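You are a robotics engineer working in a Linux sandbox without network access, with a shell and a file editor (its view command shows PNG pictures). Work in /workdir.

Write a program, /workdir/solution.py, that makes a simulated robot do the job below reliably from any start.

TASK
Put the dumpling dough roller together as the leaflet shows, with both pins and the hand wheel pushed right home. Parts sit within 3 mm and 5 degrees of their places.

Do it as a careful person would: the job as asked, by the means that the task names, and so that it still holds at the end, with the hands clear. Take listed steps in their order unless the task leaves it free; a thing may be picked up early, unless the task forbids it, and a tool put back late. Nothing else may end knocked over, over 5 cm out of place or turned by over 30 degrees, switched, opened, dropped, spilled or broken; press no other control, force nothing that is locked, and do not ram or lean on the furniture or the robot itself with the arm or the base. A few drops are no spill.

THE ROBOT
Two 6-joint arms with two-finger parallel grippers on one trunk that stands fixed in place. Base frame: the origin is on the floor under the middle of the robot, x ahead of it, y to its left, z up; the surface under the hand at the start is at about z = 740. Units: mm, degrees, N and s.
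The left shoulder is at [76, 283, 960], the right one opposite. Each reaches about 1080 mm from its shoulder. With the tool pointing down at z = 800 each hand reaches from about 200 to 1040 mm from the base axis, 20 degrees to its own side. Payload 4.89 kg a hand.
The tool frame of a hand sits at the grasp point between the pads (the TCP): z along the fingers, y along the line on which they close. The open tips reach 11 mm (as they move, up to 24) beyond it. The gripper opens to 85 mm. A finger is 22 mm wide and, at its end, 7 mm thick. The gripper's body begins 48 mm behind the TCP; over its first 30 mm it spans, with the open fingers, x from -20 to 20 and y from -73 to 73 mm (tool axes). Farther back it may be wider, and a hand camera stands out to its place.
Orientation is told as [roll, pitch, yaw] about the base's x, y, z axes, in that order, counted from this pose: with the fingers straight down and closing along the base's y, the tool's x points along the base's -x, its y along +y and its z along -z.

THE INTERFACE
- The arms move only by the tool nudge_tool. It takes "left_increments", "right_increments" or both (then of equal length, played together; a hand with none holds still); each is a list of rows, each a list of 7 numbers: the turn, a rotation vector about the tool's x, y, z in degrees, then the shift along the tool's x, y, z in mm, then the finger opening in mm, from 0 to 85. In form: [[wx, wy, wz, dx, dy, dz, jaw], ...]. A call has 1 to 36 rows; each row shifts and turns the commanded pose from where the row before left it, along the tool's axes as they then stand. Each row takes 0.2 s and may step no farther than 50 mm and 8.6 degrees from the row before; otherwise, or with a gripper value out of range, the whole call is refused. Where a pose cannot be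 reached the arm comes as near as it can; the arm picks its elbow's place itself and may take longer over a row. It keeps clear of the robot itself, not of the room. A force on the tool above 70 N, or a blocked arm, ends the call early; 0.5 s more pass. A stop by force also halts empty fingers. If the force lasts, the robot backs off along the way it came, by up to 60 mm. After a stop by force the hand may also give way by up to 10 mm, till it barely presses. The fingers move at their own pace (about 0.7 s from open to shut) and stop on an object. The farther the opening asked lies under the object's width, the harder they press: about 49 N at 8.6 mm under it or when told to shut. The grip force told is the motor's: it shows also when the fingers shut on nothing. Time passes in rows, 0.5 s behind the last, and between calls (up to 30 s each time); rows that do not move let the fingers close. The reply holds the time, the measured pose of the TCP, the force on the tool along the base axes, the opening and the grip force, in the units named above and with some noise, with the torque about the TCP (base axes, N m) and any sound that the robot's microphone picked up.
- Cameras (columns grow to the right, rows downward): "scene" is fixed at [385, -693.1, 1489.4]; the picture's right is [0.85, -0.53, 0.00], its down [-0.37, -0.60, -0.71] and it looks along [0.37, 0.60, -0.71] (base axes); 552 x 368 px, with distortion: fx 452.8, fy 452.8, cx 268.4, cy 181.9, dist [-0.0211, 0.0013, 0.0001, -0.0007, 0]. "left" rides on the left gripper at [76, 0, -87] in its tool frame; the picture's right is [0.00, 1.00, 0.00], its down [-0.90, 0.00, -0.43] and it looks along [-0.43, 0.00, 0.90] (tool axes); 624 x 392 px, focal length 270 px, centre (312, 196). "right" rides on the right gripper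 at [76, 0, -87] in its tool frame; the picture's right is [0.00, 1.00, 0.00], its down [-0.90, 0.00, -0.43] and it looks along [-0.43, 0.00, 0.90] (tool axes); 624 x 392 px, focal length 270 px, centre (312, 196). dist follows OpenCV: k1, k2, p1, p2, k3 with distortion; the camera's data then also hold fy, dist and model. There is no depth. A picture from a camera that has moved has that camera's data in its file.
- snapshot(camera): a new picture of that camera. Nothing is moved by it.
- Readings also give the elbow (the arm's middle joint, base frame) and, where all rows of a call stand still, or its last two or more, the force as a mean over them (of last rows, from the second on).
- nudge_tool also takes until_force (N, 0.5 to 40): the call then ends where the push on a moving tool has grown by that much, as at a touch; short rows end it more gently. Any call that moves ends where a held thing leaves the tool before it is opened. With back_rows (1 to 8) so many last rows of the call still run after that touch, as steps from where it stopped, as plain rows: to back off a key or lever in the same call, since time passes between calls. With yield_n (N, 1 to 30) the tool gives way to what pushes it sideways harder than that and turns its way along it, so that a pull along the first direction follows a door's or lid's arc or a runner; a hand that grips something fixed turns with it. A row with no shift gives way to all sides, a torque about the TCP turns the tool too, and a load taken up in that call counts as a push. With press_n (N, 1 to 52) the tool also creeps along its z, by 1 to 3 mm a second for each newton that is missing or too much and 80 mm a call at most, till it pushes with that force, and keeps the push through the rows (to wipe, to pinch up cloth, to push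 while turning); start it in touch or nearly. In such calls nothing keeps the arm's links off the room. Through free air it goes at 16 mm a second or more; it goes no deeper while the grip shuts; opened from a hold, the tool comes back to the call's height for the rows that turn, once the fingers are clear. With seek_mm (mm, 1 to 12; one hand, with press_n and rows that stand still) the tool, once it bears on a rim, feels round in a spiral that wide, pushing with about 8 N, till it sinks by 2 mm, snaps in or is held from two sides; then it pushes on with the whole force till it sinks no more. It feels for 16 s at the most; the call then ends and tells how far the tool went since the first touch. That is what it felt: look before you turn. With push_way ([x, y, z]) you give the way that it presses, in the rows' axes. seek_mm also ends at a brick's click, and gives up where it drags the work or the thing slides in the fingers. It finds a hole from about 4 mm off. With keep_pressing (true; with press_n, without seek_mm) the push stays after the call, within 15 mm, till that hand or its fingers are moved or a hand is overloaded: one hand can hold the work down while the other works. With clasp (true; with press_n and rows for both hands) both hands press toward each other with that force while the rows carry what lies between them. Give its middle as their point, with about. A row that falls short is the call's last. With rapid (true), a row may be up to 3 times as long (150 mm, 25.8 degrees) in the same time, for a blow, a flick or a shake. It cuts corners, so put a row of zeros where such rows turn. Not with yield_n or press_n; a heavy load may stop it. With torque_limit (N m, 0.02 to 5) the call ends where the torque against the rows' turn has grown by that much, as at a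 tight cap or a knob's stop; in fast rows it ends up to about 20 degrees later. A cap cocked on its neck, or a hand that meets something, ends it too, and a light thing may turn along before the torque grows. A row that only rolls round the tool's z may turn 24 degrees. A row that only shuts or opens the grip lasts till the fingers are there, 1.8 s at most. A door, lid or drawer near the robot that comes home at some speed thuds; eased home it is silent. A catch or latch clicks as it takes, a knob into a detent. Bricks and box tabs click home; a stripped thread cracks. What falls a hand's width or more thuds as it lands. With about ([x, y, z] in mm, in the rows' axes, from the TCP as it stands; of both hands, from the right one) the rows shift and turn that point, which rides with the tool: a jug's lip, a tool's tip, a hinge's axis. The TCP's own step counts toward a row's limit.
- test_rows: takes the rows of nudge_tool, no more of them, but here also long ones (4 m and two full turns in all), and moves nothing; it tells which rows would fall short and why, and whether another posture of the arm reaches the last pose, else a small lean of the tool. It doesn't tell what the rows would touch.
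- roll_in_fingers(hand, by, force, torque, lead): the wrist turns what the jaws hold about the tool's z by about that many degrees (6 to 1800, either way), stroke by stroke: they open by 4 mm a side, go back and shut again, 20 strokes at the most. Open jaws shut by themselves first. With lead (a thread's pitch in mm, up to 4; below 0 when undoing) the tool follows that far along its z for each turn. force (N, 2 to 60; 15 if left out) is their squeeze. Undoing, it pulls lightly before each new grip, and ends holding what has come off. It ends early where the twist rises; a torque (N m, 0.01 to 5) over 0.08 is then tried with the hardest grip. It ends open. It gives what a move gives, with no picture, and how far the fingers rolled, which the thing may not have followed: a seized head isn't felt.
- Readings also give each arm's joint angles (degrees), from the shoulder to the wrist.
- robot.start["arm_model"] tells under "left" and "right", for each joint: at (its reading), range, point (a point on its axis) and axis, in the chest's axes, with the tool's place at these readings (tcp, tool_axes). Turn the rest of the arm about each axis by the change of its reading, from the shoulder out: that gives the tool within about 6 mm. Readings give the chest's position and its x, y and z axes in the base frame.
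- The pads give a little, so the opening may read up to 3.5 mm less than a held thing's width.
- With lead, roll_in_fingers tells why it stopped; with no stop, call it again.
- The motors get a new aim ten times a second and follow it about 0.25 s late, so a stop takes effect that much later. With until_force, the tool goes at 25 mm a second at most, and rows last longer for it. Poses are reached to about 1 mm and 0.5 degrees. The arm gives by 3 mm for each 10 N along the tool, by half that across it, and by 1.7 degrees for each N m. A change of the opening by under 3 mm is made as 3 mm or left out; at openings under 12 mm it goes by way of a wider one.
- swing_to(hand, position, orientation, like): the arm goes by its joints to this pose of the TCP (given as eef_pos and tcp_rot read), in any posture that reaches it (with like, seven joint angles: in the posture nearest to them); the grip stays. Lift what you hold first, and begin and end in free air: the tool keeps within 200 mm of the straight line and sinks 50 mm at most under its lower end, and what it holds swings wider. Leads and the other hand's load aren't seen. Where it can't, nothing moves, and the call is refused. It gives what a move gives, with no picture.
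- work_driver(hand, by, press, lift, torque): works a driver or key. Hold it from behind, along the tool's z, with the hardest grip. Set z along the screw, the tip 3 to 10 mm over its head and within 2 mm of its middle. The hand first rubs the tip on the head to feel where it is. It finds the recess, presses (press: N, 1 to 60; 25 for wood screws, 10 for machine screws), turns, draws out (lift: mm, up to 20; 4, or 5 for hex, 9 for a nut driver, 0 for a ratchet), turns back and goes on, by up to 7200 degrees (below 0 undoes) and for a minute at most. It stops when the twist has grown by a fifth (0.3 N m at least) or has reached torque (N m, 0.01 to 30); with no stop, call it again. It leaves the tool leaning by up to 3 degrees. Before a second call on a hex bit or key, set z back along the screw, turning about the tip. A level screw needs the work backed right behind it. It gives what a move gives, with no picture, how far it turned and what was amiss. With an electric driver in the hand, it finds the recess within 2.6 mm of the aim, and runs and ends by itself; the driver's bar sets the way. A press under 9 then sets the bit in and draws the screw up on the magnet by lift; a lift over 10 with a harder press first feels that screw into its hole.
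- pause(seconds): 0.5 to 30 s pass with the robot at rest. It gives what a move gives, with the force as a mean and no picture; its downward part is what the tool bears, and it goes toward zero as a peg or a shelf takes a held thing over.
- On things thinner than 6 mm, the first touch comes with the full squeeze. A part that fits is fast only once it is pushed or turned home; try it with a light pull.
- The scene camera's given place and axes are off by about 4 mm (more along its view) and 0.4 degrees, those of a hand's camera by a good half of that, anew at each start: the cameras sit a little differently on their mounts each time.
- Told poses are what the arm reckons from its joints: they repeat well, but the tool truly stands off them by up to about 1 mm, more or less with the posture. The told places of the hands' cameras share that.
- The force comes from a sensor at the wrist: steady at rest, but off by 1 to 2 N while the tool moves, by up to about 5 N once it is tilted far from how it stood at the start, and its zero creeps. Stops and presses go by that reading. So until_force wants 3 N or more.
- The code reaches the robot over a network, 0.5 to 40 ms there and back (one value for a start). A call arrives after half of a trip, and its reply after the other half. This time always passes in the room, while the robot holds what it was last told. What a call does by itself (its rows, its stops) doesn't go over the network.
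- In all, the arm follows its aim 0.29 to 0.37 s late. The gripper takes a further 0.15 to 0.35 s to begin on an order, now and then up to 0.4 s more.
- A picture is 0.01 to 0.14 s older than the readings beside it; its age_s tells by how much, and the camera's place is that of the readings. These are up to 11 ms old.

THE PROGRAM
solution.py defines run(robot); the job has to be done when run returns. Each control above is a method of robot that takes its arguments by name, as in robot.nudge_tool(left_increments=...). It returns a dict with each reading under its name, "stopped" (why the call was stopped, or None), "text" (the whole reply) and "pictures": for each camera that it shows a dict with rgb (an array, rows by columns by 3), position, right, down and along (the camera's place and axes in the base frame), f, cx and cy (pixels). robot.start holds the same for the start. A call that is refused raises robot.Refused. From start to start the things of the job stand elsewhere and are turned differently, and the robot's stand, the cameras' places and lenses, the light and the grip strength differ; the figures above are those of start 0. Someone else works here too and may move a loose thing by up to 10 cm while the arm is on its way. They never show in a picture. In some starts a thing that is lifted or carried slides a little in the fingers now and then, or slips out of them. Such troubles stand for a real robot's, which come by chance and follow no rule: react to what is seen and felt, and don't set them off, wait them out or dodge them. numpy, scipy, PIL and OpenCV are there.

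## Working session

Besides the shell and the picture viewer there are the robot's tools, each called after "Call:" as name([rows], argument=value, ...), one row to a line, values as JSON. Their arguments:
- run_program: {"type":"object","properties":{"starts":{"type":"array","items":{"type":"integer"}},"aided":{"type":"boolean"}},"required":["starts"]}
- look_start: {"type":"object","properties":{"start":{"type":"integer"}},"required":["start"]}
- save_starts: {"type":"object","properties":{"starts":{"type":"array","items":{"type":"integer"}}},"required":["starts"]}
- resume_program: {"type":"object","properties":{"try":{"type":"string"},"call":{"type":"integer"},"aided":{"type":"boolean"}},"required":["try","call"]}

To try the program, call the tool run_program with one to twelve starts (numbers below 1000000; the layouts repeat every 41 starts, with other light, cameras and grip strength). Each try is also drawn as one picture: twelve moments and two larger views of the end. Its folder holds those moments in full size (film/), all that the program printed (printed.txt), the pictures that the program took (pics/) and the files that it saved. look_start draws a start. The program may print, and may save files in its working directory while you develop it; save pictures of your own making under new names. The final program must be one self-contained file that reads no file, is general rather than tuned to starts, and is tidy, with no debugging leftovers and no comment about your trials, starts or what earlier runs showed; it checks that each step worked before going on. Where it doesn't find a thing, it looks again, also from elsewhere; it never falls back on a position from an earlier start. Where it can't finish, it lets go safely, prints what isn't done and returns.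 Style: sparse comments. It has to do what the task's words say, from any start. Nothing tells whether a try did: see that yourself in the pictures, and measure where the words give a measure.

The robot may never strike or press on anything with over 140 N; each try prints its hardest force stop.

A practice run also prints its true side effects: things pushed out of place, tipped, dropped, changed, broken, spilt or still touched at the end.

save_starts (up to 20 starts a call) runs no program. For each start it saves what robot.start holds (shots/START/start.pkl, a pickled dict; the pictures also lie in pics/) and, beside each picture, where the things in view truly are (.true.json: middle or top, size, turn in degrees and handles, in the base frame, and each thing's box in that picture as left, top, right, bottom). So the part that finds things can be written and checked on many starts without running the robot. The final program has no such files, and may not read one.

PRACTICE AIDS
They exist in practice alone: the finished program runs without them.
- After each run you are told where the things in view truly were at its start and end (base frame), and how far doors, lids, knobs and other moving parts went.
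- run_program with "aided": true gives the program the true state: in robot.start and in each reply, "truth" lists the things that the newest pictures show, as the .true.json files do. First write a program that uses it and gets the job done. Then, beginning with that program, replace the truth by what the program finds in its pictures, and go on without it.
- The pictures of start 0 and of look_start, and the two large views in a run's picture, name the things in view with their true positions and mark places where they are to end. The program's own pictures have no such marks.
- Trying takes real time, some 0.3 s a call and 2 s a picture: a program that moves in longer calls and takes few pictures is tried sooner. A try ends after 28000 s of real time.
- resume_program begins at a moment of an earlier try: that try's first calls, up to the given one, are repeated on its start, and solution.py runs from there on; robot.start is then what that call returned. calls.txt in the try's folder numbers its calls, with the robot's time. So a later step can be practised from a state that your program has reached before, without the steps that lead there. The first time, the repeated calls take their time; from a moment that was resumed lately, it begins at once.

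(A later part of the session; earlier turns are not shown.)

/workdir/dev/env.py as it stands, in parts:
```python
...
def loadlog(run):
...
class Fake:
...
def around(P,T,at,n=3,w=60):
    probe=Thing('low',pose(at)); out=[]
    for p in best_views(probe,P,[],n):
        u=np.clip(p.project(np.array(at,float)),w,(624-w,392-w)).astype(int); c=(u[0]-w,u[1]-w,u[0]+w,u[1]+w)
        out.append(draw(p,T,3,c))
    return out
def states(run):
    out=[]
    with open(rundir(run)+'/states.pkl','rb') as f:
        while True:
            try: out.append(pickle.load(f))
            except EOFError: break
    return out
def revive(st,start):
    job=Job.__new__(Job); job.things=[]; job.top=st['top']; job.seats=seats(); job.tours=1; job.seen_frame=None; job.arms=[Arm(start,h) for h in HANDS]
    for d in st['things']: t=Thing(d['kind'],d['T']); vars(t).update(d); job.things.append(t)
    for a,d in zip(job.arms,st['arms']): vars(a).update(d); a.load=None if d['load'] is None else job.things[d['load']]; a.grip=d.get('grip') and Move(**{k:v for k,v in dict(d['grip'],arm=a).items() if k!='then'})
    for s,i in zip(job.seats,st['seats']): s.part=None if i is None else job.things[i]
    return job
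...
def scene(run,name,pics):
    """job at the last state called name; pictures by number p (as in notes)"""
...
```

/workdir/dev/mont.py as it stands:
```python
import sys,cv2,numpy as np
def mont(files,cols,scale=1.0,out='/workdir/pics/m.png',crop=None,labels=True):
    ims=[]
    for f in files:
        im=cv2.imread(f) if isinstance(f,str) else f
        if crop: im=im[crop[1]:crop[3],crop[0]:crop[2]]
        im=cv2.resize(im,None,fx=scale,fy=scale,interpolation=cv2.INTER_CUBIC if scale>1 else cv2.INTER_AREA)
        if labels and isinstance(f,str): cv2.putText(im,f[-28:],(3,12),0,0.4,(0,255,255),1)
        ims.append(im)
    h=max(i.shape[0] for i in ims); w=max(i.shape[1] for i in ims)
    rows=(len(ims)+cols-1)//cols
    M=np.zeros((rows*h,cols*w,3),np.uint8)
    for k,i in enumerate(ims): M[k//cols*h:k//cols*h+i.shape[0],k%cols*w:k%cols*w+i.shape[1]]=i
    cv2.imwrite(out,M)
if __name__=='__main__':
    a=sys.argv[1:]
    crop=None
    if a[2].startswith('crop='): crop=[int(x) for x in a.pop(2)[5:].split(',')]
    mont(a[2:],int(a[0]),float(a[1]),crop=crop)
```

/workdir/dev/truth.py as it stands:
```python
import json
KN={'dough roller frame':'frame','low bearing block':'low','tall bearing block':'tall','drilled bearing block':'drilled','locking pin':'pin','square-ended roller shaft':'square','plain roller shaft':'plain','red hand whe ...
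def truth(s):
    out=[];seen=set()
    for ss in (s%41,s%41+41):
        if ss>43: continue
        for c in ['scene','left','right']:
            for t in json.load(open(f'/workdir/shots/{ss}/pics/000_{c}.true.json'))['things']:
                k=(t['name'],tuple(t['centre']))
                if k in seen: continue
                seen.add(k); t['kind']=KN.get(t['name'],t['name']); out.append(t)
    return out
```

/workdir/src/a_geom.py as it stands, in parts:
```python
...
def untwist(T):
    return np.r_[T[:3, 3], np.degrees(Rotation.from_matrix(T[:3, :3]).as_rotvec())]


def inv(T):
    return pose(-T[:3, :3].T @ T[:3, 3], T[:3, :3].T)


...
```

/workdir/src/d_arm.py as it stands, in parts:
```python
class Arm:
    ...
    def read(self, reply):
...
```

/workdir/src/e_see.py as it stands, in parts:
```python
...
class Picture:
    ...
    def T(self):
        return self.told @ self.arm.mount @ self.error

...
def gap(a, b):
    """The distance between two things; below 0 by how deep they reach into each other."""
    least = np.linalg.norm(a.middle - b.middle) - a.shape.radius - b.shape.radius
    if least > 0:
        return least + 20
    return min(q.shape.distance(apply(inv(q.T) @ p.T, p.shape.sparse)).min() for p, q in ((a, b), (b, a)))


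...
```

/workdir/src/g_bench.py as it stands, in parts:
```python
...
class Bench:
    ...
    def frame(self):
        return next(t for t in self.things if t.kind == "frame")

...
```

```bash
cd /workdir; for s in 19 24 26 29; do echo == $s; grep -E "DROPPED|TROUBLE|survey|OVERT|^c[0-9]+ p[0-9]+ t[0-9]+ [a-z]" runs/028_start$s/notes.txt | sed 's/survey leaflet.* \([a-z]* [0-9.]* \[.*\)/survey \1/; s/ G \[.*//' | cut -c1-190 | uniq -f3 | tail -32; done
```

```text
== 19
c38 p16 t66 survey pin 0.93 []
c38 p16 t66 awkward [0.6 0.0 0.1 0.2 0.0 0.3 0.0 1.3]
c38 p16 t66 flour tray 0.55 l1 l0 left short 0 at [635.2 -176.2 758.9]
c52 p17 t126 DROPPED flour tray 0.72 [46.4 -30.6 202.9 0.2 -0.3 43.4] [743.8 -40.1 942.9]
c52 p17 t126 TROUBLE dropped for practice
c91 p33 t196 survey tray 0.51 []
c91 p33 t196 flour tray 11.86 r56 r60 l0 l0 right short None at [319.2 -59.4 794.5]
c95 p34 t209 TROUBLE the tray part is not where it was
c133 p50 t278 survey tray 0.48 []
c133 p50 t278 TROUBLE no grip serves for the flour tray
c171 p66 t349 survey tray 0.48 []
c171 p66 t349 TROUBLE no grip serves for the flour tray
c209 p82 t416 survey tray 0.48 []
c209 p82 t416 TROUBLE no grip serves for the flour tray
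c247 p98 t483 survey tray 0.48 []
c247 p98 t483 TROUBLE no grip serves for the flour tray
c285 p114 t550 survey tray 0.48 []
c285 p114 t550 TROUBLE no grip serves for the flour tray
== 24
c37 p16 t66 survey pin 0.89 []
c37 p16 t66 awkward [0.6 0.0 0.0 40.0 0.2 0.0 0.0 4.6]
c99 p35 t208 survey pin 0.89 []
c99 p35 t208 awkward [0.6 0.0 0.0 0.0 0.2 0.0 0.0 1.8]
c99 p35 t208 flour tray 0.55 l1 l0 left short 0 at [533.1 -140.3 759.3]
c113 p36 t238 DROPPED flour tray 0.50 [-135.4 -7.5 202.3 -0.0 0.4 21.6] [607.2 -56.1 942.3]
c113 p36 t238 TROUBLE dropped for practice
c152 p52 t308 survey tray 0.68 []
c152 p52 t308 flour tray 9.12 l6 l10 l0 l0 left short None at [612.5 -51.0 758.8]
c171 p55 t353 flour tray 0.55 l1 l0 left short 0 at [444.2 74.5 751.8]
c190 p58 t390 low block on the gear side 2.60 l14 l0 left short 16 at [526.9 464.3 755.3]
c202 p59 t416 DROPPED low block on the gear side 0.49 [153.7 162.2 213.6 -0.3 -0.2 18.3] [640.3 277.2 953.6]
c202 p59 t416 TROUBLE dropped for practice
c241 p75 t484 survey low 0.71 []
c241 p75 t484 low block on the gear side 2.60 l1 l0 left short 16 at [640.0 277.2 755.2]
c261 p78 t532 low block on the wheel side 2.86 l23 l0 left short 16 at [708.5 521.9 757.3]
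c274 p79 t560 DROPPED low block on the wheel side 0.27 [345.8 194.5 201.1 -12.3 14.9 -52.7] [727.3 451.4 941.1]
c274 p79 t560 TROUBLE dropped for practice
c313 p95 t630 survey low 0.74 []
c313 p95 t630 TROUBLE no grip serves for the low block on the wheel side
c351 p111 t707 survey low 0.74 []
c351 p111 t707 TROUBLE no grip serves for the low block on the wheel side
c389 p127 t781 survey low 0.74 []
c389 p127 t781 TROUBLE no grip serves for the low block on the wheel side
c427 p143 t855 survey low 0.74 []
c427 p143 t855 TROUBLE no grip serves for the low block on the wheel side
c465 p159 t928 survey low 0.74 []
c465 p159 t928 TROUBLE no grip serves for the low block on the wheel side
c503 p175 t1000 survey low 0.74 []
c503 p175 t1000 TROUBLE no grip serves for the low block on the wheel side
== 26
c182 p56 t382 low block on the wheel side 2.44 l11 l60 left short 0 at [562.3 238.2 768.6]
c194 p57 t403 DROPPED low block on the wheel side 0.58 [-283.7 -109.1 211.3 -49.4 11.3 -10.0] [562.6 240.1 951.3]
c194 p57 t403 TROUBLE dropped for practice
c233 p73 t470 survey low 0.62 []
c233 p73 t470 TROUBLE no grip serves for the low block on the wheel side
c271 p89 t544 survey low 0.62 []
c271 p89 t544 low block on the wheel side 17.66 r31 r60 l45 l45 l30 l60 right short None at [563.3 233.1 769.1]
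c287 p92 t577 low block on the wheel side 9.81 l45 l45 l30 l60 left short None at [445.5 -125.4 748.0]
c306 p95 t615 low block on the wheel side 2.20 l29 l60 left short 0 at [494.7 -0.3 760.5]
c324 p98 t653 square-ended roller 0.06 l11 l0 left short 0 at [679.2 247.5 776.6]
c336 p99 t673 DROPPED square-ended roller 0.23 [-291.2 6.6 168.7 11.1 0.2 1.2] [678.9 246.6 908.7]
c336 p99 t673 TROUBLE dropped for practice
c375 p115 t742 survey square 0.67 []
c375 p115 t742 square-ended roller 0.11 l15 l0 left short 0 at [683.2 248.6 781.2]
c393 p118 t785 tall block on the gear side 0.00 l1 l0 left short 0 at [530.2 236.1 769.4]
c405 p119 t809 DROPPED tall block on the gear side 0.70 [-119.7 -21.3 222.1 0.0 0.3 173.7] [649.0 75.6 962.1]
c405 p119 t809 TROUBLE dropped for practice
c444 p135 t877 survey tall 0.66 []
c444 p135 t877 tall block on the gear side 0.00 l1 l0 left short 0 at [601.1 240.8 769.9]
c463 p138 t920 TROUBLE no grip serves for the tall block on the wheel side
c501 p154 t988 survey tall 0.66 []
c501 p154 t988 TROUBLE no grip serves for the tall block on the wheel side
c539 p170 t1056 survey tall 0.66 []
c539 p170 t1056 TROUBLE no grip serves for the tall block on the wheel side
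c577 p186 t1124 survey tall 0.66 []
c577 p186 t1124 TROUBLE no grip serves for the tall block on the wheel side
c615 p202 t1192 survey tall 0.66 []
c615 p202 t1192 TROUBLE no grip serves for the tall block on the wheel side
c653 p218 t1259 survey tall 0.66 []
c653 p218 t1259 TROUBLE no grip serves for the tall block on the wheel side
c691 p234 t1326 survey tall 0.66 []
c691 p234 t1326 TROUBLE no grip serves for the tall block on the wheel side
== 29
c38 p16 t67 survey pin 0.86 []
c38 p16 t67 awkward [0.6 0.7 0.0 0.0 0.0 0.0 0.0 1.3]
c38 p16 t67 flour tray 0.55 l1 l0 left short 0 at [441.5 -269.9 752.2]
c53 p17 t130 DROPPED flour tray 0.71 [82.2 -47.9 202.0 -0.3 0.1 40.3] [662.7 -60.5 942.1]
c53 p17 t130 TROUBLE dropped for practice
c92 p33 t201 survey tray 0.65 []
c92 p33 t201 TROUBLE no grip serves for the flour tray
c130 p49 t276 survey tray 0.65 []
c130 p49 t276 TROUBLE no grip serves for the flour tray
c168 p65 t344 survey tray 0.65 []
c168 p65 t344 TROUBLE no grip serves for the flour tray
c206 p81 t413 survey tray 0.65 []
c206 p81 t413 TROUBLE no grip serves for the flour tray
c244 p97 t481 survey tray 0.65 []
c244 p97 t481 TROUBLE no grip serves for the flour tray
c282 p113 t549 survey tray 0.65 []
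c282 p113 t549 TROUBLE no grip serves for the flour tray
```

```bash
cd /workdir && cat src/e_see.py
```

```text
# ---------------------------------------------------------------- pictures

def ramp(v, low, high):
    return np.clip((v - low) / (high - low), 0, 1)


def tones(rgb):
    """Per pixel: green against red, green against blue, and brightness, all as logarithms."""
    light = np.log(cv2.GaussianBlur(rgb.astype(np.float32), (0, 0), 0.8) + 6)
    return np.dstack([light[..., 1] - light[..., 0], light[..., 1] - light[..., 2], light.mean(2)])


def table_tone(rgb):
    t = tones(rgb)[:230].reshape(-1, 3)
    green = t[:, 0] + t[:, 1]
    mint = (green > 0.16) & (green < 0.48) & (t[:, 0] > -0.02) & (t[:, 2] > 4.3)
    return np.median(t[mint], 0) if mint.sum() > 500 else np.array([0.15, 0.12, 5.1], np.float32)


def colour_maps(rgb, reference):
    """How well each pixel fits each material, judged against the table's colour."""
    a, b, light = np.moveaxis(tones(rgb) - reference, 2, 0)
    mint = ramp(np.hypot((a + b) / 2.1, a - b), 0.075, 0.04)
    if (mint > 0.9).sum() > 5000:
        light = light - np.median(light[mint > 0.9])
    plain = ramp(a, -0.32, -0.26) * ramp(a, -0.05, -0.09) * ramp(b, 0.24, 0.16)
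    brass = ramp(b, 0.2, 0.4) * ramp(a, 0.05, -0.05)
    maps = {"table": mint * ramp(light, -1.5, -1.1),
            "board": ramp(np.hypot(a + 0.125, b + 0.135), 0.085, 0.05) * ramp(light, -0.25, -0.4) * ramp(light, -1.3, -0.9),
            "brass": brass * ramp(b + 1.6 * a, -0.3, -0.1), "wood": ramp(b, 0.1, 0.2) * ramp(b + 1.6 * a, -0.1, -0.3) * ramp(a, -0.9, -0.8),
            "red": ramp(a + b, -0.4, -0.65) * ramp(b, 0.45, 0.3), "green": ramp(np.minimum(a, b), 0.06, 0.16),
            "pale": plain * np.maximum(ramp(light, -0.5, -0.25), ramp(b, -0.08, -0.04) * ramp(light, -1.2, -0.9)),
            "dark": ramp(b, 0.2, 0.1) * ramp(a, -0.35, -0.25) * ramp(a, 0.1, 0.0) * ramp(light, -0.7, -1.0)}
    maps["ground"] = np.maximum(maps["table"], maps["board"])
    maps["thin"] = cv2.dilate(maps["pale"], np.ones((3, 3)))
    return {name: (255 * m).astype(np.uint8) for name, m in maps.items()}


def sample(image, uv):
    uv = uv.astype(np.float32)
    flat = uv.reshape(len(uv), -1, 2)
    out = cv2.remap(image, flat[..., 0], flat[..., 1], cv2.INTER_LINEAR)
    return out.reshape(uv.shape[:-1] + image.shape[2:]).astype(np.float32)


class Picture:
    def __init__(self, data, arm):
        self.arm, self.f, self.centre = arm, data["f"], np.array([data["cx"], data["cy"]]) - 0.5
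        axes = Rotation.from_matrix(np.array([data["right"], data["down"], data["along"]]).T).as_matrix()
        self.told = pose(data["position"], axes)
        self.tool = self.told @ inv(CAMERA)
        self.error = np.eye(4)
        self.maps = colour_maps(data["rgb"], arm.tone)
        soft = np.sqrt(data["rgb"].astype(np.float32) + 4) / 2
        self.slopes = cv2.Scharr(soft, -1, 1, 0), cv2.Scharr(soft, -1, 0, 1)
        self.clear = 255 - self.cover([(hand_shape(arm.width), self.tool)], 5 if arm.calibrated else 12)
        self.clear[:4], self.clear[-4:], self.clear[:, :4], self.clear[:, -4:] = 0, 0, 0, 0

    @property
    def T(self):
        return self.told @ self.arm.mount @ self.error

    def project(self, pts):
        c = apply(inv(self.T), pts)
        return np.where(c[..., 2:] > 15, c[..., :2] / np.maximum(c[..., 2:], 15) * self.f + self.centre, -1e4)

    def cover(self, bodies, grow):
        mask = np.zeros(self.maps["table"].shape, np.uint8)
        for shape, T in bodies:
            for solid in shape.solids:
                c = apply(inv(self.T) @ T, solid)
                front, back = c[c[:, 2] > 20][:, None], c[c[:, 2] <= 20][None]
                if front.size:
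                    cut = front + (back - front) * (front[..., 2:] - 20) / (front[..., 2:] - back[..., 2:])
                    c = np.vstack([front[:, 0], cut.reshape(-1, 3)])
                    cv2.fillConvexPoly(mask, cv2.convexHull((c[:, :2] / c[:, 2:] * self.f + self.centre).astype(np.int32)), 255)
        return cv2.dilate(mask, cv2.getStructuringElement(cv2.MORPH_ELLIPSE, (2 * grow + 1,) * 2))

    def shows(self, pts, others):
        """Which points lie in the picture, hidden neither by the hand nor by the other things."""
        if not len(pts):
            return np.zeros(0, bool)
        seen = sample(self.clear, self.project(pts)) > 250
        eye = self.T[:3, 3]
        rays = unit(pts - eye)
        for thing in others:
            to = thing.middle - eye
            near = seen & (to @ to - np.maximum(rays @ to, 0) ** 2 < thing.shape.radius ** 2)
            if near.any():
                back = inv(thing.T)
                seen[near] = ~thing.shape.hides(apply(back, eye), apply(back, pts[near]))
        return seen

    def edges(self, thing, others, most=400):
        """The thing's edge points in view: place, pixel, outward normal, and whether its colour ends there."""
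        shape, eye = thing.shape, self.T[:3, 3]
        span = np.linalg.norm(thing.middle - eye)
        own_eye = apply(inv(thing.T), eye)
        if np.abs(self.project(thing.middle) - self.centre).max() > 330 + 600 * shape.radius / span and span > 2 * shape.radius:
            return None
        rim = shape.rim(own_eye)
        index = np.flatnonzero(rim | shape.sharp)
        count = int(most * 220 / span * np.sqrt(shape.radius / 25))
        index = index[np.linspace(0, len(index) - 1, min(len(index), count)).astype(int)]
        index = index[self.shows(apply(thing.T, shape.points[index]), others)]
        index = index[~shape.hides(own_eye, shape.points[index])]
        if len(index) < 6:
            return None
        rot, pts = thing.T[:3, :3], apply(thing.T, shape.points[index])
        uv = self.project(pts)
        normal = unit(self.project(pts + 0.1 * shape.tangents[index] @ rot.T) - uv)[:, ::-1] * (-1, 1)
        out = self.project(pts + 0.1 * (shape.side1[index] + shape.side2[index]) @ rot.T) - uv
        normal *= np.where((out * normal).sum(1) < 0, -1, 1)[:, None]
        return pts, uv, normal, (rim & shape.coloured)[index]

    def leverage(self, pts, normal, axes):
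        """Pixels that each point moves along its normal per mm and degree of a twist in these axes."""
        c = apply(inv(self.T), pts)
        pull = np.c_[normal, -(normal * c[:, :2]).sum(1) / c[:, 2]] * self.f / c[:, 2:]
        pull = pull @ self.T[:3, :3].T @ axes[:3, :3]
        return np.c_[pull, np.radians(np.cross(apply(inv(axes), pts), pull))]

    def contrast(self, uv, normal, steps):
        """The strength of picture edges at these steps along the normals, and how squarely they cross."""
        at = uv[:, None] + steps[:, None] * normal[:, None]
        gx, gy = (sample(s, at) for s in self.slopes)
        nx, ny = normal[:, 0, None, None], normal[:, 1, None, None]
        across, along = np.linalg.norm(gx * nx + gy * ny, axis=2), np.linalg.norm(gy * nx - gx * ny, axis=2)
        return across, ramp(across / (along + 1e-3), 1.2, 2.5)

    def border(self, uv, normal, steps, colour):
        """Near 1 where the colour ends at these steps along the normals."""
        inner, outer = (sample(self.maps[colour], uv[:, None] + (steps + s)[:, None] * normal[:, None]) for s in (-1.8, 2.2))
        return (inner - outer) / 255

    def offsets(self, uv, normal, reach):
        """Where the nearest edge lies along each normal, and how sure that is."""
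        steps = np.arange(-reach - 0.5, reach + 0.6, 0.5)
        strength, square = self.contrast(uv, normal, steps)
        left, mid, right = strength[:, :-2], strength[:, 1:-1], strength[:, 2:]
        merit = (mid >= left) * (mid > right) * mid * square[:, 1:-1] * np.exp(-1.4 * (steps[1:-1] / reach) ** 2)
        best = np.arange(len(uv)), merit.argmax(1)
        bend = np.minimum(left[best] - 2 * mid[best] + right[best], -1e-6)
        found = steps[1:-1][best[1]] + np.clip(0.25 * (left[best] - right[best]) / bend, -0.5, 0.5)
        return found, ramp(mid[best], 3, 12) * square[:, 1:-1][best] * (merit[best] > 0)


# ---------------------------------------------------------------- fitting models to pictures

COLOURS = {"frame": "pale", "stand": "pale", "leaflet": "pale", "board": "board", "left board": "board", "right board": "board",
           "tray": "pale", "square": "pale", "plain": "pale", "pin": "pale", "shaft": "pale", "low": "brass", "tall": "brass",
           "drilled": "brass", "yellow": "brass", "green": "green", "wheel": "red"}
MARKS = {"frame": (box((-41, 41), (-68, -62, -56, -50, -46), [11.2]), "red"),
         "pin": (box([0], (-50, -45, -40, -35), [0]), "dark"), "wheel": (box((25, 32, 39, 46), [0], [-43]), "wood")}
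FREE, FLAT = (4, 4, 4, 6, 6, 8), (5, 5, 0.05, 0.01, 0.01, 3)


def search(thing, pictures, others, spread, axes=None):
    """Tries many small moves of the thing at once and takes the one that suits edges and colour best."""
    axes = pose(thing.middle) if axes is None else axes
    steps, tables, levers = np.arange(-24.0, 25), [], []
    for picture in pictures:
        seen = picture.edges(thing, others, 250)
        if seen is not None:
            pts, uv, normal, rim = seen
            pitch = np.clip(170 / np.linalg.norm(thing.middle - picture.T[:3, 3]), 0.7, 1.2)
            strength, square = picture.contrast(uv, normal, steps * pitch)
            tables.append(ramp(strength, 3, 16) * square + rim[:, None] * picture.border(uv, normal, steps * pitch, COLOURS[thing.kind]))
            levers.append(picture.leverage(pts, normal, axes) * spread / pitch)
    if not tables:
        return
    table, lever = np.vstack(tables), np.vstack(levers).astype(np.float32)
    table[:, [0, -1]] = 0
    rng, rows = np.random.default_rng(0), np.arange(len(table)) * len(steps)
    moves = np.vstack([np.zeros(6), rng.normal(size=(400, 6))])
    for blur, width in ((2.0, 0.45), (1.5, 0.3), (1.0, 0.2), (0.7, 0.12), (0.5, 0.07), (0.4, 0)):
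        cells = np.clip(moves.astype(np.float32) @ lever.T + 24.5, 0, 48).astype(np.int32) + rows
        merit = ndimage.gaussian_filter1d(table, blur, axis=1).ravel()[cells].mean(1) - 0.002 * (moves ** 2).sum(1)
        moves = moves[np.argsort(-merit)[:12]]
        moves = np.vstack([moves, np.repeat(moves, 20, axis=0) + width * rng.normal(size=(240, 6))])
    thing.T = axes @ twist(moves[0] * spread) @ inv(axes) @ thing.T


def fit(things, pictures, others=(), spread=FREE, reaches=(3, 2.5, 2, 2), axes=None, expected=None, slack=None, calibrate=False):
    """Moves the things until their edges match the pictures.

    `spread` is how far each may be from its `expected` pose (mm, degrees) in its `axes`, and `reaches` are the search
    widths in pixels. `slack` frees each picture's pose by so many mm, `calibrate` the cameras on their mounts too.
    """
    arms = list(dict.fromkeys(p.arm for p in pictures)) if calibrate else []
    loose = pictures if slack is not None else []
    pivots = axes or [pose(t.middle) for t in things]
    starts = [inv(pivot) @ T for pivot, T in zip(pivots, expected or [t.T for t in things])]
    spreads = [*np.broadcast_to(spread, (len(things), 6)), *[(3, 3, 5, 0.3, 0.3, 0.3)] * len(arms),
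               *np.outer(np.broadcast_to(slack or 0, len(loose)), (1, 1, 1, 0.125, 0.125, 0.125))]
    stiff = 1 / np.concatenate(spreads) ** 2
    state = np.array([untwist(inv(pivot) @ t.T @ inv(start)) for pivot, t, start in zip(pivots, things, starts)]
                     + [untwist(a.mount) for a in arms] + [untwist(p.error) for p in loose])
    for reach in reaches:
        H, g = np.diag(stiff), -stiff * state.ravel()
        for (i, thing), (j, picture) in itertools.product(enumerate(things), enumerate(pictures)):
            seen = picture.edges(thing, [t for t in (*things, *others) if t is not thing])
            if seen is None:
                continue
            pts, uv, normal, _ = seen
            off, sure = picture.offsets(uv, normal, reach)
            weight = sure / (1 + (off / max(reach / 3, 0.6)) ** 2) ** 1.5
            blocks = [i] + ([len(things) + arms.index(picture.arm)] if arms else []) + ([len(things) + len(arms) + j] if loose else [])
            J = np.c_[picture.leverage(pts, normal, pivots[i] @ pose(state[i, :3])),
                      np.tile(-picture.leverage(pts, normal, picture.T), len(blocks) - 1)]
            cells = (6 * np.array(blocks)[:, None] + np.arange(6)).ravel()
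            H[np.ix_(cells, cells)] += J.T @ (J * weight[:, None])
            g[cells] += J.T @ (weight * off)
        for row, change in zip(state, np.linalg.solve(H, g).reshape(-1, 6)):
            row[:] = np.r_[row[:3] + change[:3], untwist(twist(change) @ twist(row))[3:]]
        for thing, pivot, start, row in zip(things, pivots, starts, state):
            thing.T = pivot @ twist(row) @ start
        for arm, row in zip(arms, state[len(things):]):
            arm.mount = twist(row)
        for picture, row in zip(loose, state[len(things) + len(arms):]):
            picture.error = twist(row)


def judge(thing, pictures, others=()):
    """How well the pictures bear the thing out, from 0 to about 1."""
    others = [t for t in others if t is not thing]
    colour, sums = COLOURS[thing.kind], np.zeros((4, 2))
    marks, paint = MARKS.get(thing.kind, (np.zeros((0, 3)), None))
    for picture in pictures:
        seen = picture.edges(thing, others)
        if seen is None:
            continue
        _, uv, normal, rim = seen
        strength, square = picture.contrast(uv, normal, np.array([-0.5, 0, 0.5]))
        sums[0] += (ramp(strength, 3, 12) * square).max(1).sum(), len(uv)
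        sums[1] += picture.border(uv, normal, np.zeros(1), colour)[rim].sum(), rim.sum()
        pts = apply(thing.T, thing.shape.inside)
        uv = picture.project(pts[picture.shows(pts, others)])
        if len(uv):
            sums[2] += (sample(picture.maps[colour], uv) - sample(picture.maps["table"], uv)).sum() / 255, len(uv)
        pts = apply(thing.T, marks)
        uv = picture.project(pts[picture.shows(pts + 20 * unit(picture.T[:3, 3] - pts), others + [thing])])
        if len(uv):
            sums[3] += (sample(picture.maps[paint], uv) / 255 - 0.35).sum(), len(uv)
    thing.parts = sums[:, 0] / (sums[:, 1] + (10, 5, 3, 2))  #DEV
    return float(sums[:, 0] / (sums[:, 1] + (10, 5, 3, 2)) @ (0.5, 0.35, 0.2, 0.25))


def evidence(thing, picture, others):
    """The number of the thing's edge points that the picture shows, less those that it lacks."""
    seen = picture.edges(thing, others, 4000)
    if seen is None:
        return 0
    strength, square = picture.contrast(seen[1], seen[2], np.linspace(-1, 1, 5))
    return (2 * (ramp(strength, 3, 12) * square).max(1) - 1).sum()


def align(thing, pictures, others, spread, axes):
    """Searches round a thing's pose, and round the wheel for its handle; gives the pose that is then to be expected."""
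    expected = thing.T
    search(thing, pictures, others, np.array(spread), axes)
    if thing.kind == "wheel":
        roll = max(range(-45, 46, 3), key=lambda a: judge(Thing("wheel", thing.T @ turn(X, a)), pictures, others) - 0.001 * abs(a))
        thing.T, expected = thing.T @ turn(X, roll), expected @ turn(X, roll)
    return expected


# ---------------------------------------------------------------- searching

BLOCKS = ("low", "tall", "drilled")
UPRIGHT, FLIPPED, ON_SIDE, ON_END = np.eye(4), turn(X, 180), turn(Y, 90), turn(X, 90)
RESTS = {"low": [UPRIGHT, FLIPPED, ON_SIDE, ON_END], "drilled": [UPRIGHT, FLIPPED, ON_SIDE, ON_END],
         "tall": [UPRIGHT, ON_SIDE, ON_END], "tray": [UPRIGHT, FLIPPED],
         "wheel": [UPRIGHT, turn(Y, -90), turn(Y, 114)], "yellow": [UPRIGHT, ON_END], "green": [UPRIGHT, ON_END]}
HALF_TURN = [np.eye(4), turn(Z, 180)]
SYMMETRIES = {"low": HALF_TURN, "drilled": HALF_TURN, "tray": HALF_TURN, "yellow": HALF_TURN, "green": HALF_TURN,
              "board": HALF_TURN, "tall": HALF_TURN + [turn(X, 180), turn(Y, 180)]}


def resting(kind, rest, height=TABLE):
    return shift(z=height - apply(rest, SHAPES[kind].corners)[:, 2].min()) @ rest


class Volume:
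    """For the cells of a grid over the table: what colours the pictures show there."""
    CELL, LAYER, BORDER = 4.0, 6.0, 70

    def __init__(self, pictures, known=(), top=None, layers=22, low=(280, -820), high=(1280, 780)):
        self.origin, self.layers = np.array([*low, TABLE]), layers
        self.size = tuple(int((b - a) / self.CELL) + 1 for a, b in zip(low, high))
        self.pictures, self.fields = pictures, {}
        self.clear = [p.clear & ~p.cover([(t.shape, t.T) for t in known if "board" not in t.kind], 3) for p in pictures]
        self.views = self.gather(lambda p: 255)
        self.top = self.table_top() if top is None else top
        self.on_table = np.zeros(self.size, np.uint8)
        cv2.fillConvexPoly(self.on_table, ((self.top - low) / self.CELL)[:, ::-1].astype(np.int32), 1)
        self.on_table = cv2.erode(self.on_table, np.ones((11, 11)))

    def table_top(self):
        mint = self.gather(lambda p: p.maps["table"])[0] > 0.5 * self.views[0] + 0.3
        patches = ndimage.label(ndimage.binary_opening(mint, iterations=2))[0]
        cells = np.argwhere(np.isin(patches, np.flatnonzero(np.bincount(patches.ravel())[1:] > 1000) + 1))
        return cells[ConvexHull(cells).vertices] * self.CELL + self.origin[:2]

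    def gather(self, image_of):
        total = np.zeros((self.layers, *self.size), np.float32)
        for picture, clear in zip(self.pictures, self.clear):
            image = clear & image_of(picture)
            P = np.c_[np.diag([picture.f, picture.f, 0])[:, :2], [*picture.centre, 1]] @ (inv(picture.T) @ pose(self.origin))[:3]
            rows, columns = np.ogrid[:self.size[0], :self.size[1]]
            for k in range(self.layers):
                H = np.c_[P[:, 1] * self.CELL, P[:, 0] * self.CELL, P[:, 2] * (k + 0.5) * self.LAYER + P[:, 3]]
                ahead = H[2, 0] * columns + H[2, 1] * rows + H[2, 2] > 20
                total[k] += ahead * cv2.warpPerspective(image, H, self.size[::-1], flags=cv2.INTER_LINEAR | cv2.WARP_INVERSE_MAP)
        return total / 255

    def field(self, colour):
        """Near 1 where all pictures show that colour, below 0 where some see through to the ground."""
        if colour not in self.fields:
            ground = "table" if colour == "board" else "ground"
            value = self.gather(lambda p: p.maps[colour]) - 1.2 * self.gather(lambda p: cv2.subtract(p.maps[ground], p.maps[colour]))
            value /= self.views + 1.2
            self.fields[colour] = np.pad(np.maximum(value, -0.5), ((0, 0), (self.BORDER,) * 2, (self.BORDER,) * 2))
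        return self.fields[colour]

    def propose(self, kind, rest, heights, count):
        """The likeliest poses of a thing that rests like this."""
        shape = SHAPES[kind]
        field = self.field("thin" if kind == "pin" else COLOURS[kind])
        T = resting(kind, rest, 0)
        inside, beside = (p[p[:, 2] < self.LAYER * (self.layers - 3)] for p in (apply(T, shape.inside), shape.beside(T)))
        stride = 1 + int(shape.radius // 70)
        likely = cv2.dilate((field.max(0) > 0.22).astype(np.uint8), np.ones((3, 3), np.uint8))
        cells = np.argwhere((likely & np.pad(self.on_table, self.BORDER))[::stride, ::stride]) * stride
        if not len(cells):
            return []
        centres = (cells @ (field.shape[2], 1))[:, None]
        yaws = np.linspace(0, 360, 4 * int(np.clip(shape.radius / 6, 7, 15)), endpoint=False)
        tries = list(itertools.product(np.arange(220, 321, 4) if kind == "stand" else yaws, heights))

        def probe(field, pts, yaw, height):
            i, j, k = (apply(shift(z=height) @ turn(Z, yaw), pts) / (self.CELL, self.CELL, self.LAYER) - (0, 0, 0.5)).round().astype(int).T
            return field.ravel()[centres + (np.maximum(k, 0) * field.shape[1] + i) * field.shape[2] + j]

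        merit = np.array([probe(field, inside, *t).mean(1) - 0.7 * np.maximum(probe(field, beside, *t), 0).mean(1) for t in tries])
        if kind in MARKS:
            marks, paint = MARKS[kind]
            merit += [0.4 * np.maximum(probe(self.field(paint), apply(T, marks), *t), 0).mean(1) for t in tries]
        yaws, found = np.array(tries)[:, 0], []
        period = 180 if any(abs(angle((rest @ S @ inv(rest))[:3, 0], -X) + angle((rest @ S @ inv(rest))[:3, 1], -Y)) < 1
                            for S in SYMMETRIES.get(kind, ())) else 360
        while len(found) < count and merit.max() > max(0.1, 0.4 * found[0][0] if found else 0):
            t, c = np.unravel_index(merit.argmax(), merit.shape)
            at = self.origin + (*(cells[c] - self.BORDER) * self.CELL, tries[t][1])
            found.append((merit[t, c], pose(at) @ turn(Z, yaws[t]) @ T))
            alike = np.abs((yaws - yaws[t] + period / 2) % period - period / 2) < 50
            merit[np.ix_(alike, np.linalg.norm(cells - cells[c], axis=1) * self.CELL < 0.6 * shape.radius)] = 0
        return found

    def tumbled(self, kind, count):
        """The likeliest poses of a thing that has fallen, and may lean or lie on anything."""
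        shape, rng, found = SHAPES[kind], np.random.default_rng(0), []
        field = self.field("thin" if kind == "pin" else COLOURS[kind])
        blobs = ndimage.uniform_filter(np.maximum(field, 0), (2, 3, 3)) * np.pad(self.on_table, self.BORDER)
        cell, corner = np.array((self.CELL, self.CELL, self.LAYER)), self.origin - (*[self.BORDER * self.CELL] * 2, -self.LAYER / 2)

        def probe(field, pts, at, rot):
            i, j, k = (((pts - shape.middle) @ rot.transpose(0, 2, 1) + at[:, None] - corner) / cell).round().astype(int).T
            return np.where(k < 0, -0.5, field[np.clip(k, 0, self.layers - 1), i, j]).T

        for _ in range(3):
            k, i, j = np.unravel_index(blobs.argmax(), blobs.shape)
            if blobs[k, i, j] < 0.2:
                break
            reach = int(shape.radius / self.CELL) + 3
            blobs[:, i - reach:i + reach, j - reach:j + reach] = 0
            at = corner + cell * (i, j, k) + rng.normal(0, 0.4 * shape.radius, (4000, 3)).clip(-60, 60)
            rot = Rotation.random(len(at), rng).as_matrix()
            merit = np.full(len(at), -np.inf)
            for keep, step in ((4000, 0), *[(600, 1)] * 8, *[(200, 0.5)] * 14, *[(200, 0.2)] * 10):
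                best = np.argsort(-merit)[:keep]
                at, rot, merit = at[best], rot[best], merit[best]
                new = at + rng.normal(0, 7 * step, at.shape), Rotation.from_rotvec(rng.normal(0, 0.25 * step, at.shape)).as_matrix() @ rot
                value = probe(field, shape.inside, *new).mean(1) - 0.7 * np.maximum(probe(field, shape.halo, *new), 0).mean(1)
                if kind in MARKS:
                    value += 0.4 * np.maximum(probe(self.field(MARKS[kind][1]), MARKS[kind][0], *new), 0).mean(1)
                better = value > merit
                at[better], rot[better], merit[better] = new[0][better], new[1][better], value[better]
            found += [(m, pose(p, R) @ pose(-shape.middle)) for m, p, R in zip(merit, at, rot)]
        chosen = []
        for _, T in sorted(found, key=lambda option: -option[0]):
            if len(chosen) < count and all(np.abs(T @ S - other)[:3].dot((12, 12, 12, 1)).max() > 12
                                           for other in chosen for S in SYMMETRIES.get(kind, [UPRIGHT])):
                chosen.append(T)
        return chosen


def gap(a, b):
    """The distance between two things; below 0 by how deep they reach into each other."""
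    least = np.linalg.norm(a.middle - b.middle) - a.shape.radius - b.shape.radius
    if least > 0:
        return least + 20
    return min(q.shape.distance(apply(inv(q.T) @ p.T, p.shape.sparse)).min() for p, q in ((a, b), (b, a)))


def clashes(a, b):
    return gap(a, b) < -4 or COLOURS[a.kind] == COLOURS[b.kind] and np.linalg.norm(a.middle - b.middle) < 18


def best_views(thing, pictures, others, count):
    probes = apply(thing.T, thing.shape.inside[:25])
    worth = np.array([p.shows(probes, others).mean() / np.linalg.norm(p.T[:3, 3] - thing.middle) for p in pictures])
    return [pictures[k] for k in np.argsort(-worth)[:count] if worth[k] > 0.2 * worth.max()]


def settle(thing, pictures, others, rounds=2):
    """Fits a thing from a rough pose and scores it; it has to rest on something."""
    others = [t for t in others if t is not thing]
    large = thing.shape.radius > 110
    views = best_views(thing, pictures, others, 9 if large else 5)
    spread = np.array(FLAT if large else FREE) * np.repeat((1, min(1, (40 / thing.shape.radius) ** 0.5)), 3)
    for _ in range(rounds):
        search(thing, views, others, spread)
    fit([thing], views, others, spread, (2.5, 2, 2))
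    room = min([apply(thing.T, thing.shape.corners)[:, 2].min() - TABLE] + [gap(thing, t) for t in others])
    odd = thing.kind in ("low", "drilled", "tray") and thing.T[2, 2] < -0.7 or thing.kind in BLOCKS and abs(thing.T[2, 1]) > 0.7
    thing.score = judge(thing, views, others) - 0.025 * max(abs(room) - 2, 0) - 0.1 * odd
    return thing.score


def look_alikes(thing):
    """Other kinds and poses that the thing's pictures could be mistaken for."""
    kind, T = thing.kind, thing.T
    if kind in ("square", "plain"):
        return [(k, T @ shift(x) @ turn(Z, a) @ turn(X, roll)) for k, roll in (("plain", 0), ("square", 0), ("square", 45))
                for a in (0, 180) for x in (-40, -30, -15, 0, 15, 30, 40)]
    if kind == "pin":
        return [(kind, T @ shift(y=y) @ turn(Z, a)) for y, a in ((-7, 0), (7, 0), (26, 180), (0, 180))]
    if kind == "wheel":
        return [(kind, T @ shift(x=1.5) @ turn(Z, a) @ shift(x=-1.5) @ turn(X, roll)) for a in (0, 180) for roll in range(0, 360, 30)]
    if kind in BLOCKS:
        bottom = apply(T, thing.shape.corners)[:, 2].min()
        yaw = heading(T[:2, 1] if abs(T[2, 1]) < 0.7 else T[:2, 2]) - 90
        base = shift(*T[:2, 3]) @ turn(Z, yaw)
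        flat = [(k, base @ turn(Z, a) @ resting(k, rest, bottom)) for k in BLOCKS for rest in RESTS[k]
                for a in ((0, 90, 180, 270) if rest is ON_SIDE and abs(T[2, 0]) > 0.7 else (0,))]
        return [(kind, T @ turn(X, 180))] + [(kind, pose(thing.middle) @ turn(base[:3, :3] @ axis, a) @ pose(-thing.middle) @ T)
                                             for axis in (X, Y) for a in (-14, 14)] + flat
    nudges = [shift(6), shift(-6), shift(y=6), shift(y=-6), turn(Z, 4), turn(Z, -4)]
    return [(kind, T @ nudge) for nudge in nudges + [turn(Z, 180)] * (kind == "frame")]


def polish(thing, pictures, others, kinds):
    """The best of a thing and its look-alikes of the given kinds."""
    others = [t for t in others if t is not thing]
    views = best_views(thing, pictures, others, 5)
    tries = [Thing(kind, T) for kind, T in look_alikes(thing) if kind in kinds]
    tries = sorted(tries, key=lambda t: -judge(t, views, others))[:8]
    for other in tries:
        settle(other, pictures, others, 1 + (thing.shape.radius > 110))
    best = max([thing] + tries, key=lambda t: t.score - 0.01 * (t is not thing))
    best.rivals = sorted([(round(t.score, 2), t.kind) for t in [thing] + tries if t is not best and (t.kind != best.kind or min(apart(t.T @ S, best.T)[1] for S in SYMMETRIES.get(t.kind, [np.eye(4)])) > 50)])[::-1][:3]  #DEV
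    return best


def find(kinds, volume, known, least=0.42, fallen=False):
    """The things of these kinds that best explain the pictures, as far as they are found."""
    tries = []
    for kind in dict.fromkeys(kinds):
        heights = (0,) if SHAPES[kind].radius > 110 else (0, 7, 15) if kind in ("square", "plain", "pin") else (0, 7)
        count = 3 + 2 * len(kinds) if kind == "pin" else 2 + len(kinds)
        tries += [Thing(kind, T) for rest in RESTS.get(kind, [UPRIGHT]) for _, T in volume.propose(kind, rest, heights, count)]
        tries += [Thing(kind, T) for T in volume.tumbled(kind, 24)] if fallen else []
    for thing in tries:
        settle(thing, volume.pictures, known, 1 + fallen)
    left, found = list(kinds), []
    while left and tries:
        best = max(tries, key=lambda t: t.score)
        tries.remove(best)
        if best.score < least - 0.15:
            break
        best = polish(best, volume.pictures, known + found, left)
        if best.score < least:
            continue
        found.append(best)
        left.remove(best.kind)
        tries = [t for t in tries if t.kind in left and not clashes(t, best)]
        for thing in tries:
            if thing.score > 0.25 and gap(thing, best) < 25:
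                settle(thing, volume.pictures, known + found, 1)
    return found
```

```bash
cd /workdir && cat > /tmp/v8.py <<'E'
exec(open('/workdir/dev/env.py').read())
ims=[]
for run in sys.argv[1:]:
    S=states(run); L=loadlog(run); st=S[-1]; job=revive(st,Fake(L[0][2]))
    n=sum(1 for x in L if x[0]=='snapshot')
    job,P=scene(run,len(S)-1,list(range(n-15,n+1)))
    seat=next(s for s in job.seats if not s.part)
    part=[t for t in job.things if t.kind==seat.kind and not t.built][-1]
    print(run,seat.name,untwist(part.T),part.T[:3,:3].round(2).tolist(),part.score,'frame',untwist(inv(job.frame.T)@part.T))
    print([ (t.kind,round(gap(part,t),1)) for t in job.things if t is not part and gap(part,t)<30])
    tr=[t for t in P[-1].truth or []]
    ims+=around(P,[part],part.middle,3,70)
mont(ims,3)
E
python3 /tmp/v8.py 028_start19 028_start24 028_start26 028_start29
```

```text
028_start19 flour tray [873.7  763.91 783.71  35.11 142.81 -77.95] [[-0.88, 0.47, 0.01], [0.25, 0.48, -0.84], [-0.4, -0.74, -0.54]] 0.4814400235526687 frame [-707.83  276.34   43.71  -53.62  116.5   -42.43]
[]
028_start24 low block on the wheel side [719.45 449.06 755.32   1.65  -1.08 -15.05] [[0.97, 0.26, -0.02], [-0.26, 0.97, -0.03], [0.01, 0.03, 1.0]] 0.7391095245102248 frame [339.46 199.25  15.32   1.05  -1.81 -68.98]
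[('left board', np.float64(-0.4)), ('square', np.float64(5.8)), ('plain', np.float64(5.5))]
028_start26 tall block on the wheel side [656.51 105.15 758.42 -68.91 -53.24 -82.2 ] [[-0.0, 0.98, 0.21], [-0.21, -0.2, 0.96], [0.98, -0.04, 0.21]] 0.6617430772346348 frame [-149.53  -14.14   18.42   -9.69  -77.42   -7.75]
[('frame', np.float64(21.1)), ('left board', np.float64(0.9)), ('drilled', np.float64(3.0))]
028_start29 flour tray [ 469.94   65.19  751.39   83.76 -157.46    1.28] [[-0.56, -0.83, -0.02], [-0.83, 0.56, -0.03], [0.03, 0.0, -1.0]] 0.6466458237745036 frame [ -62.79 -226.71   11.39  168.57  -61.13    2.67]
[]
```

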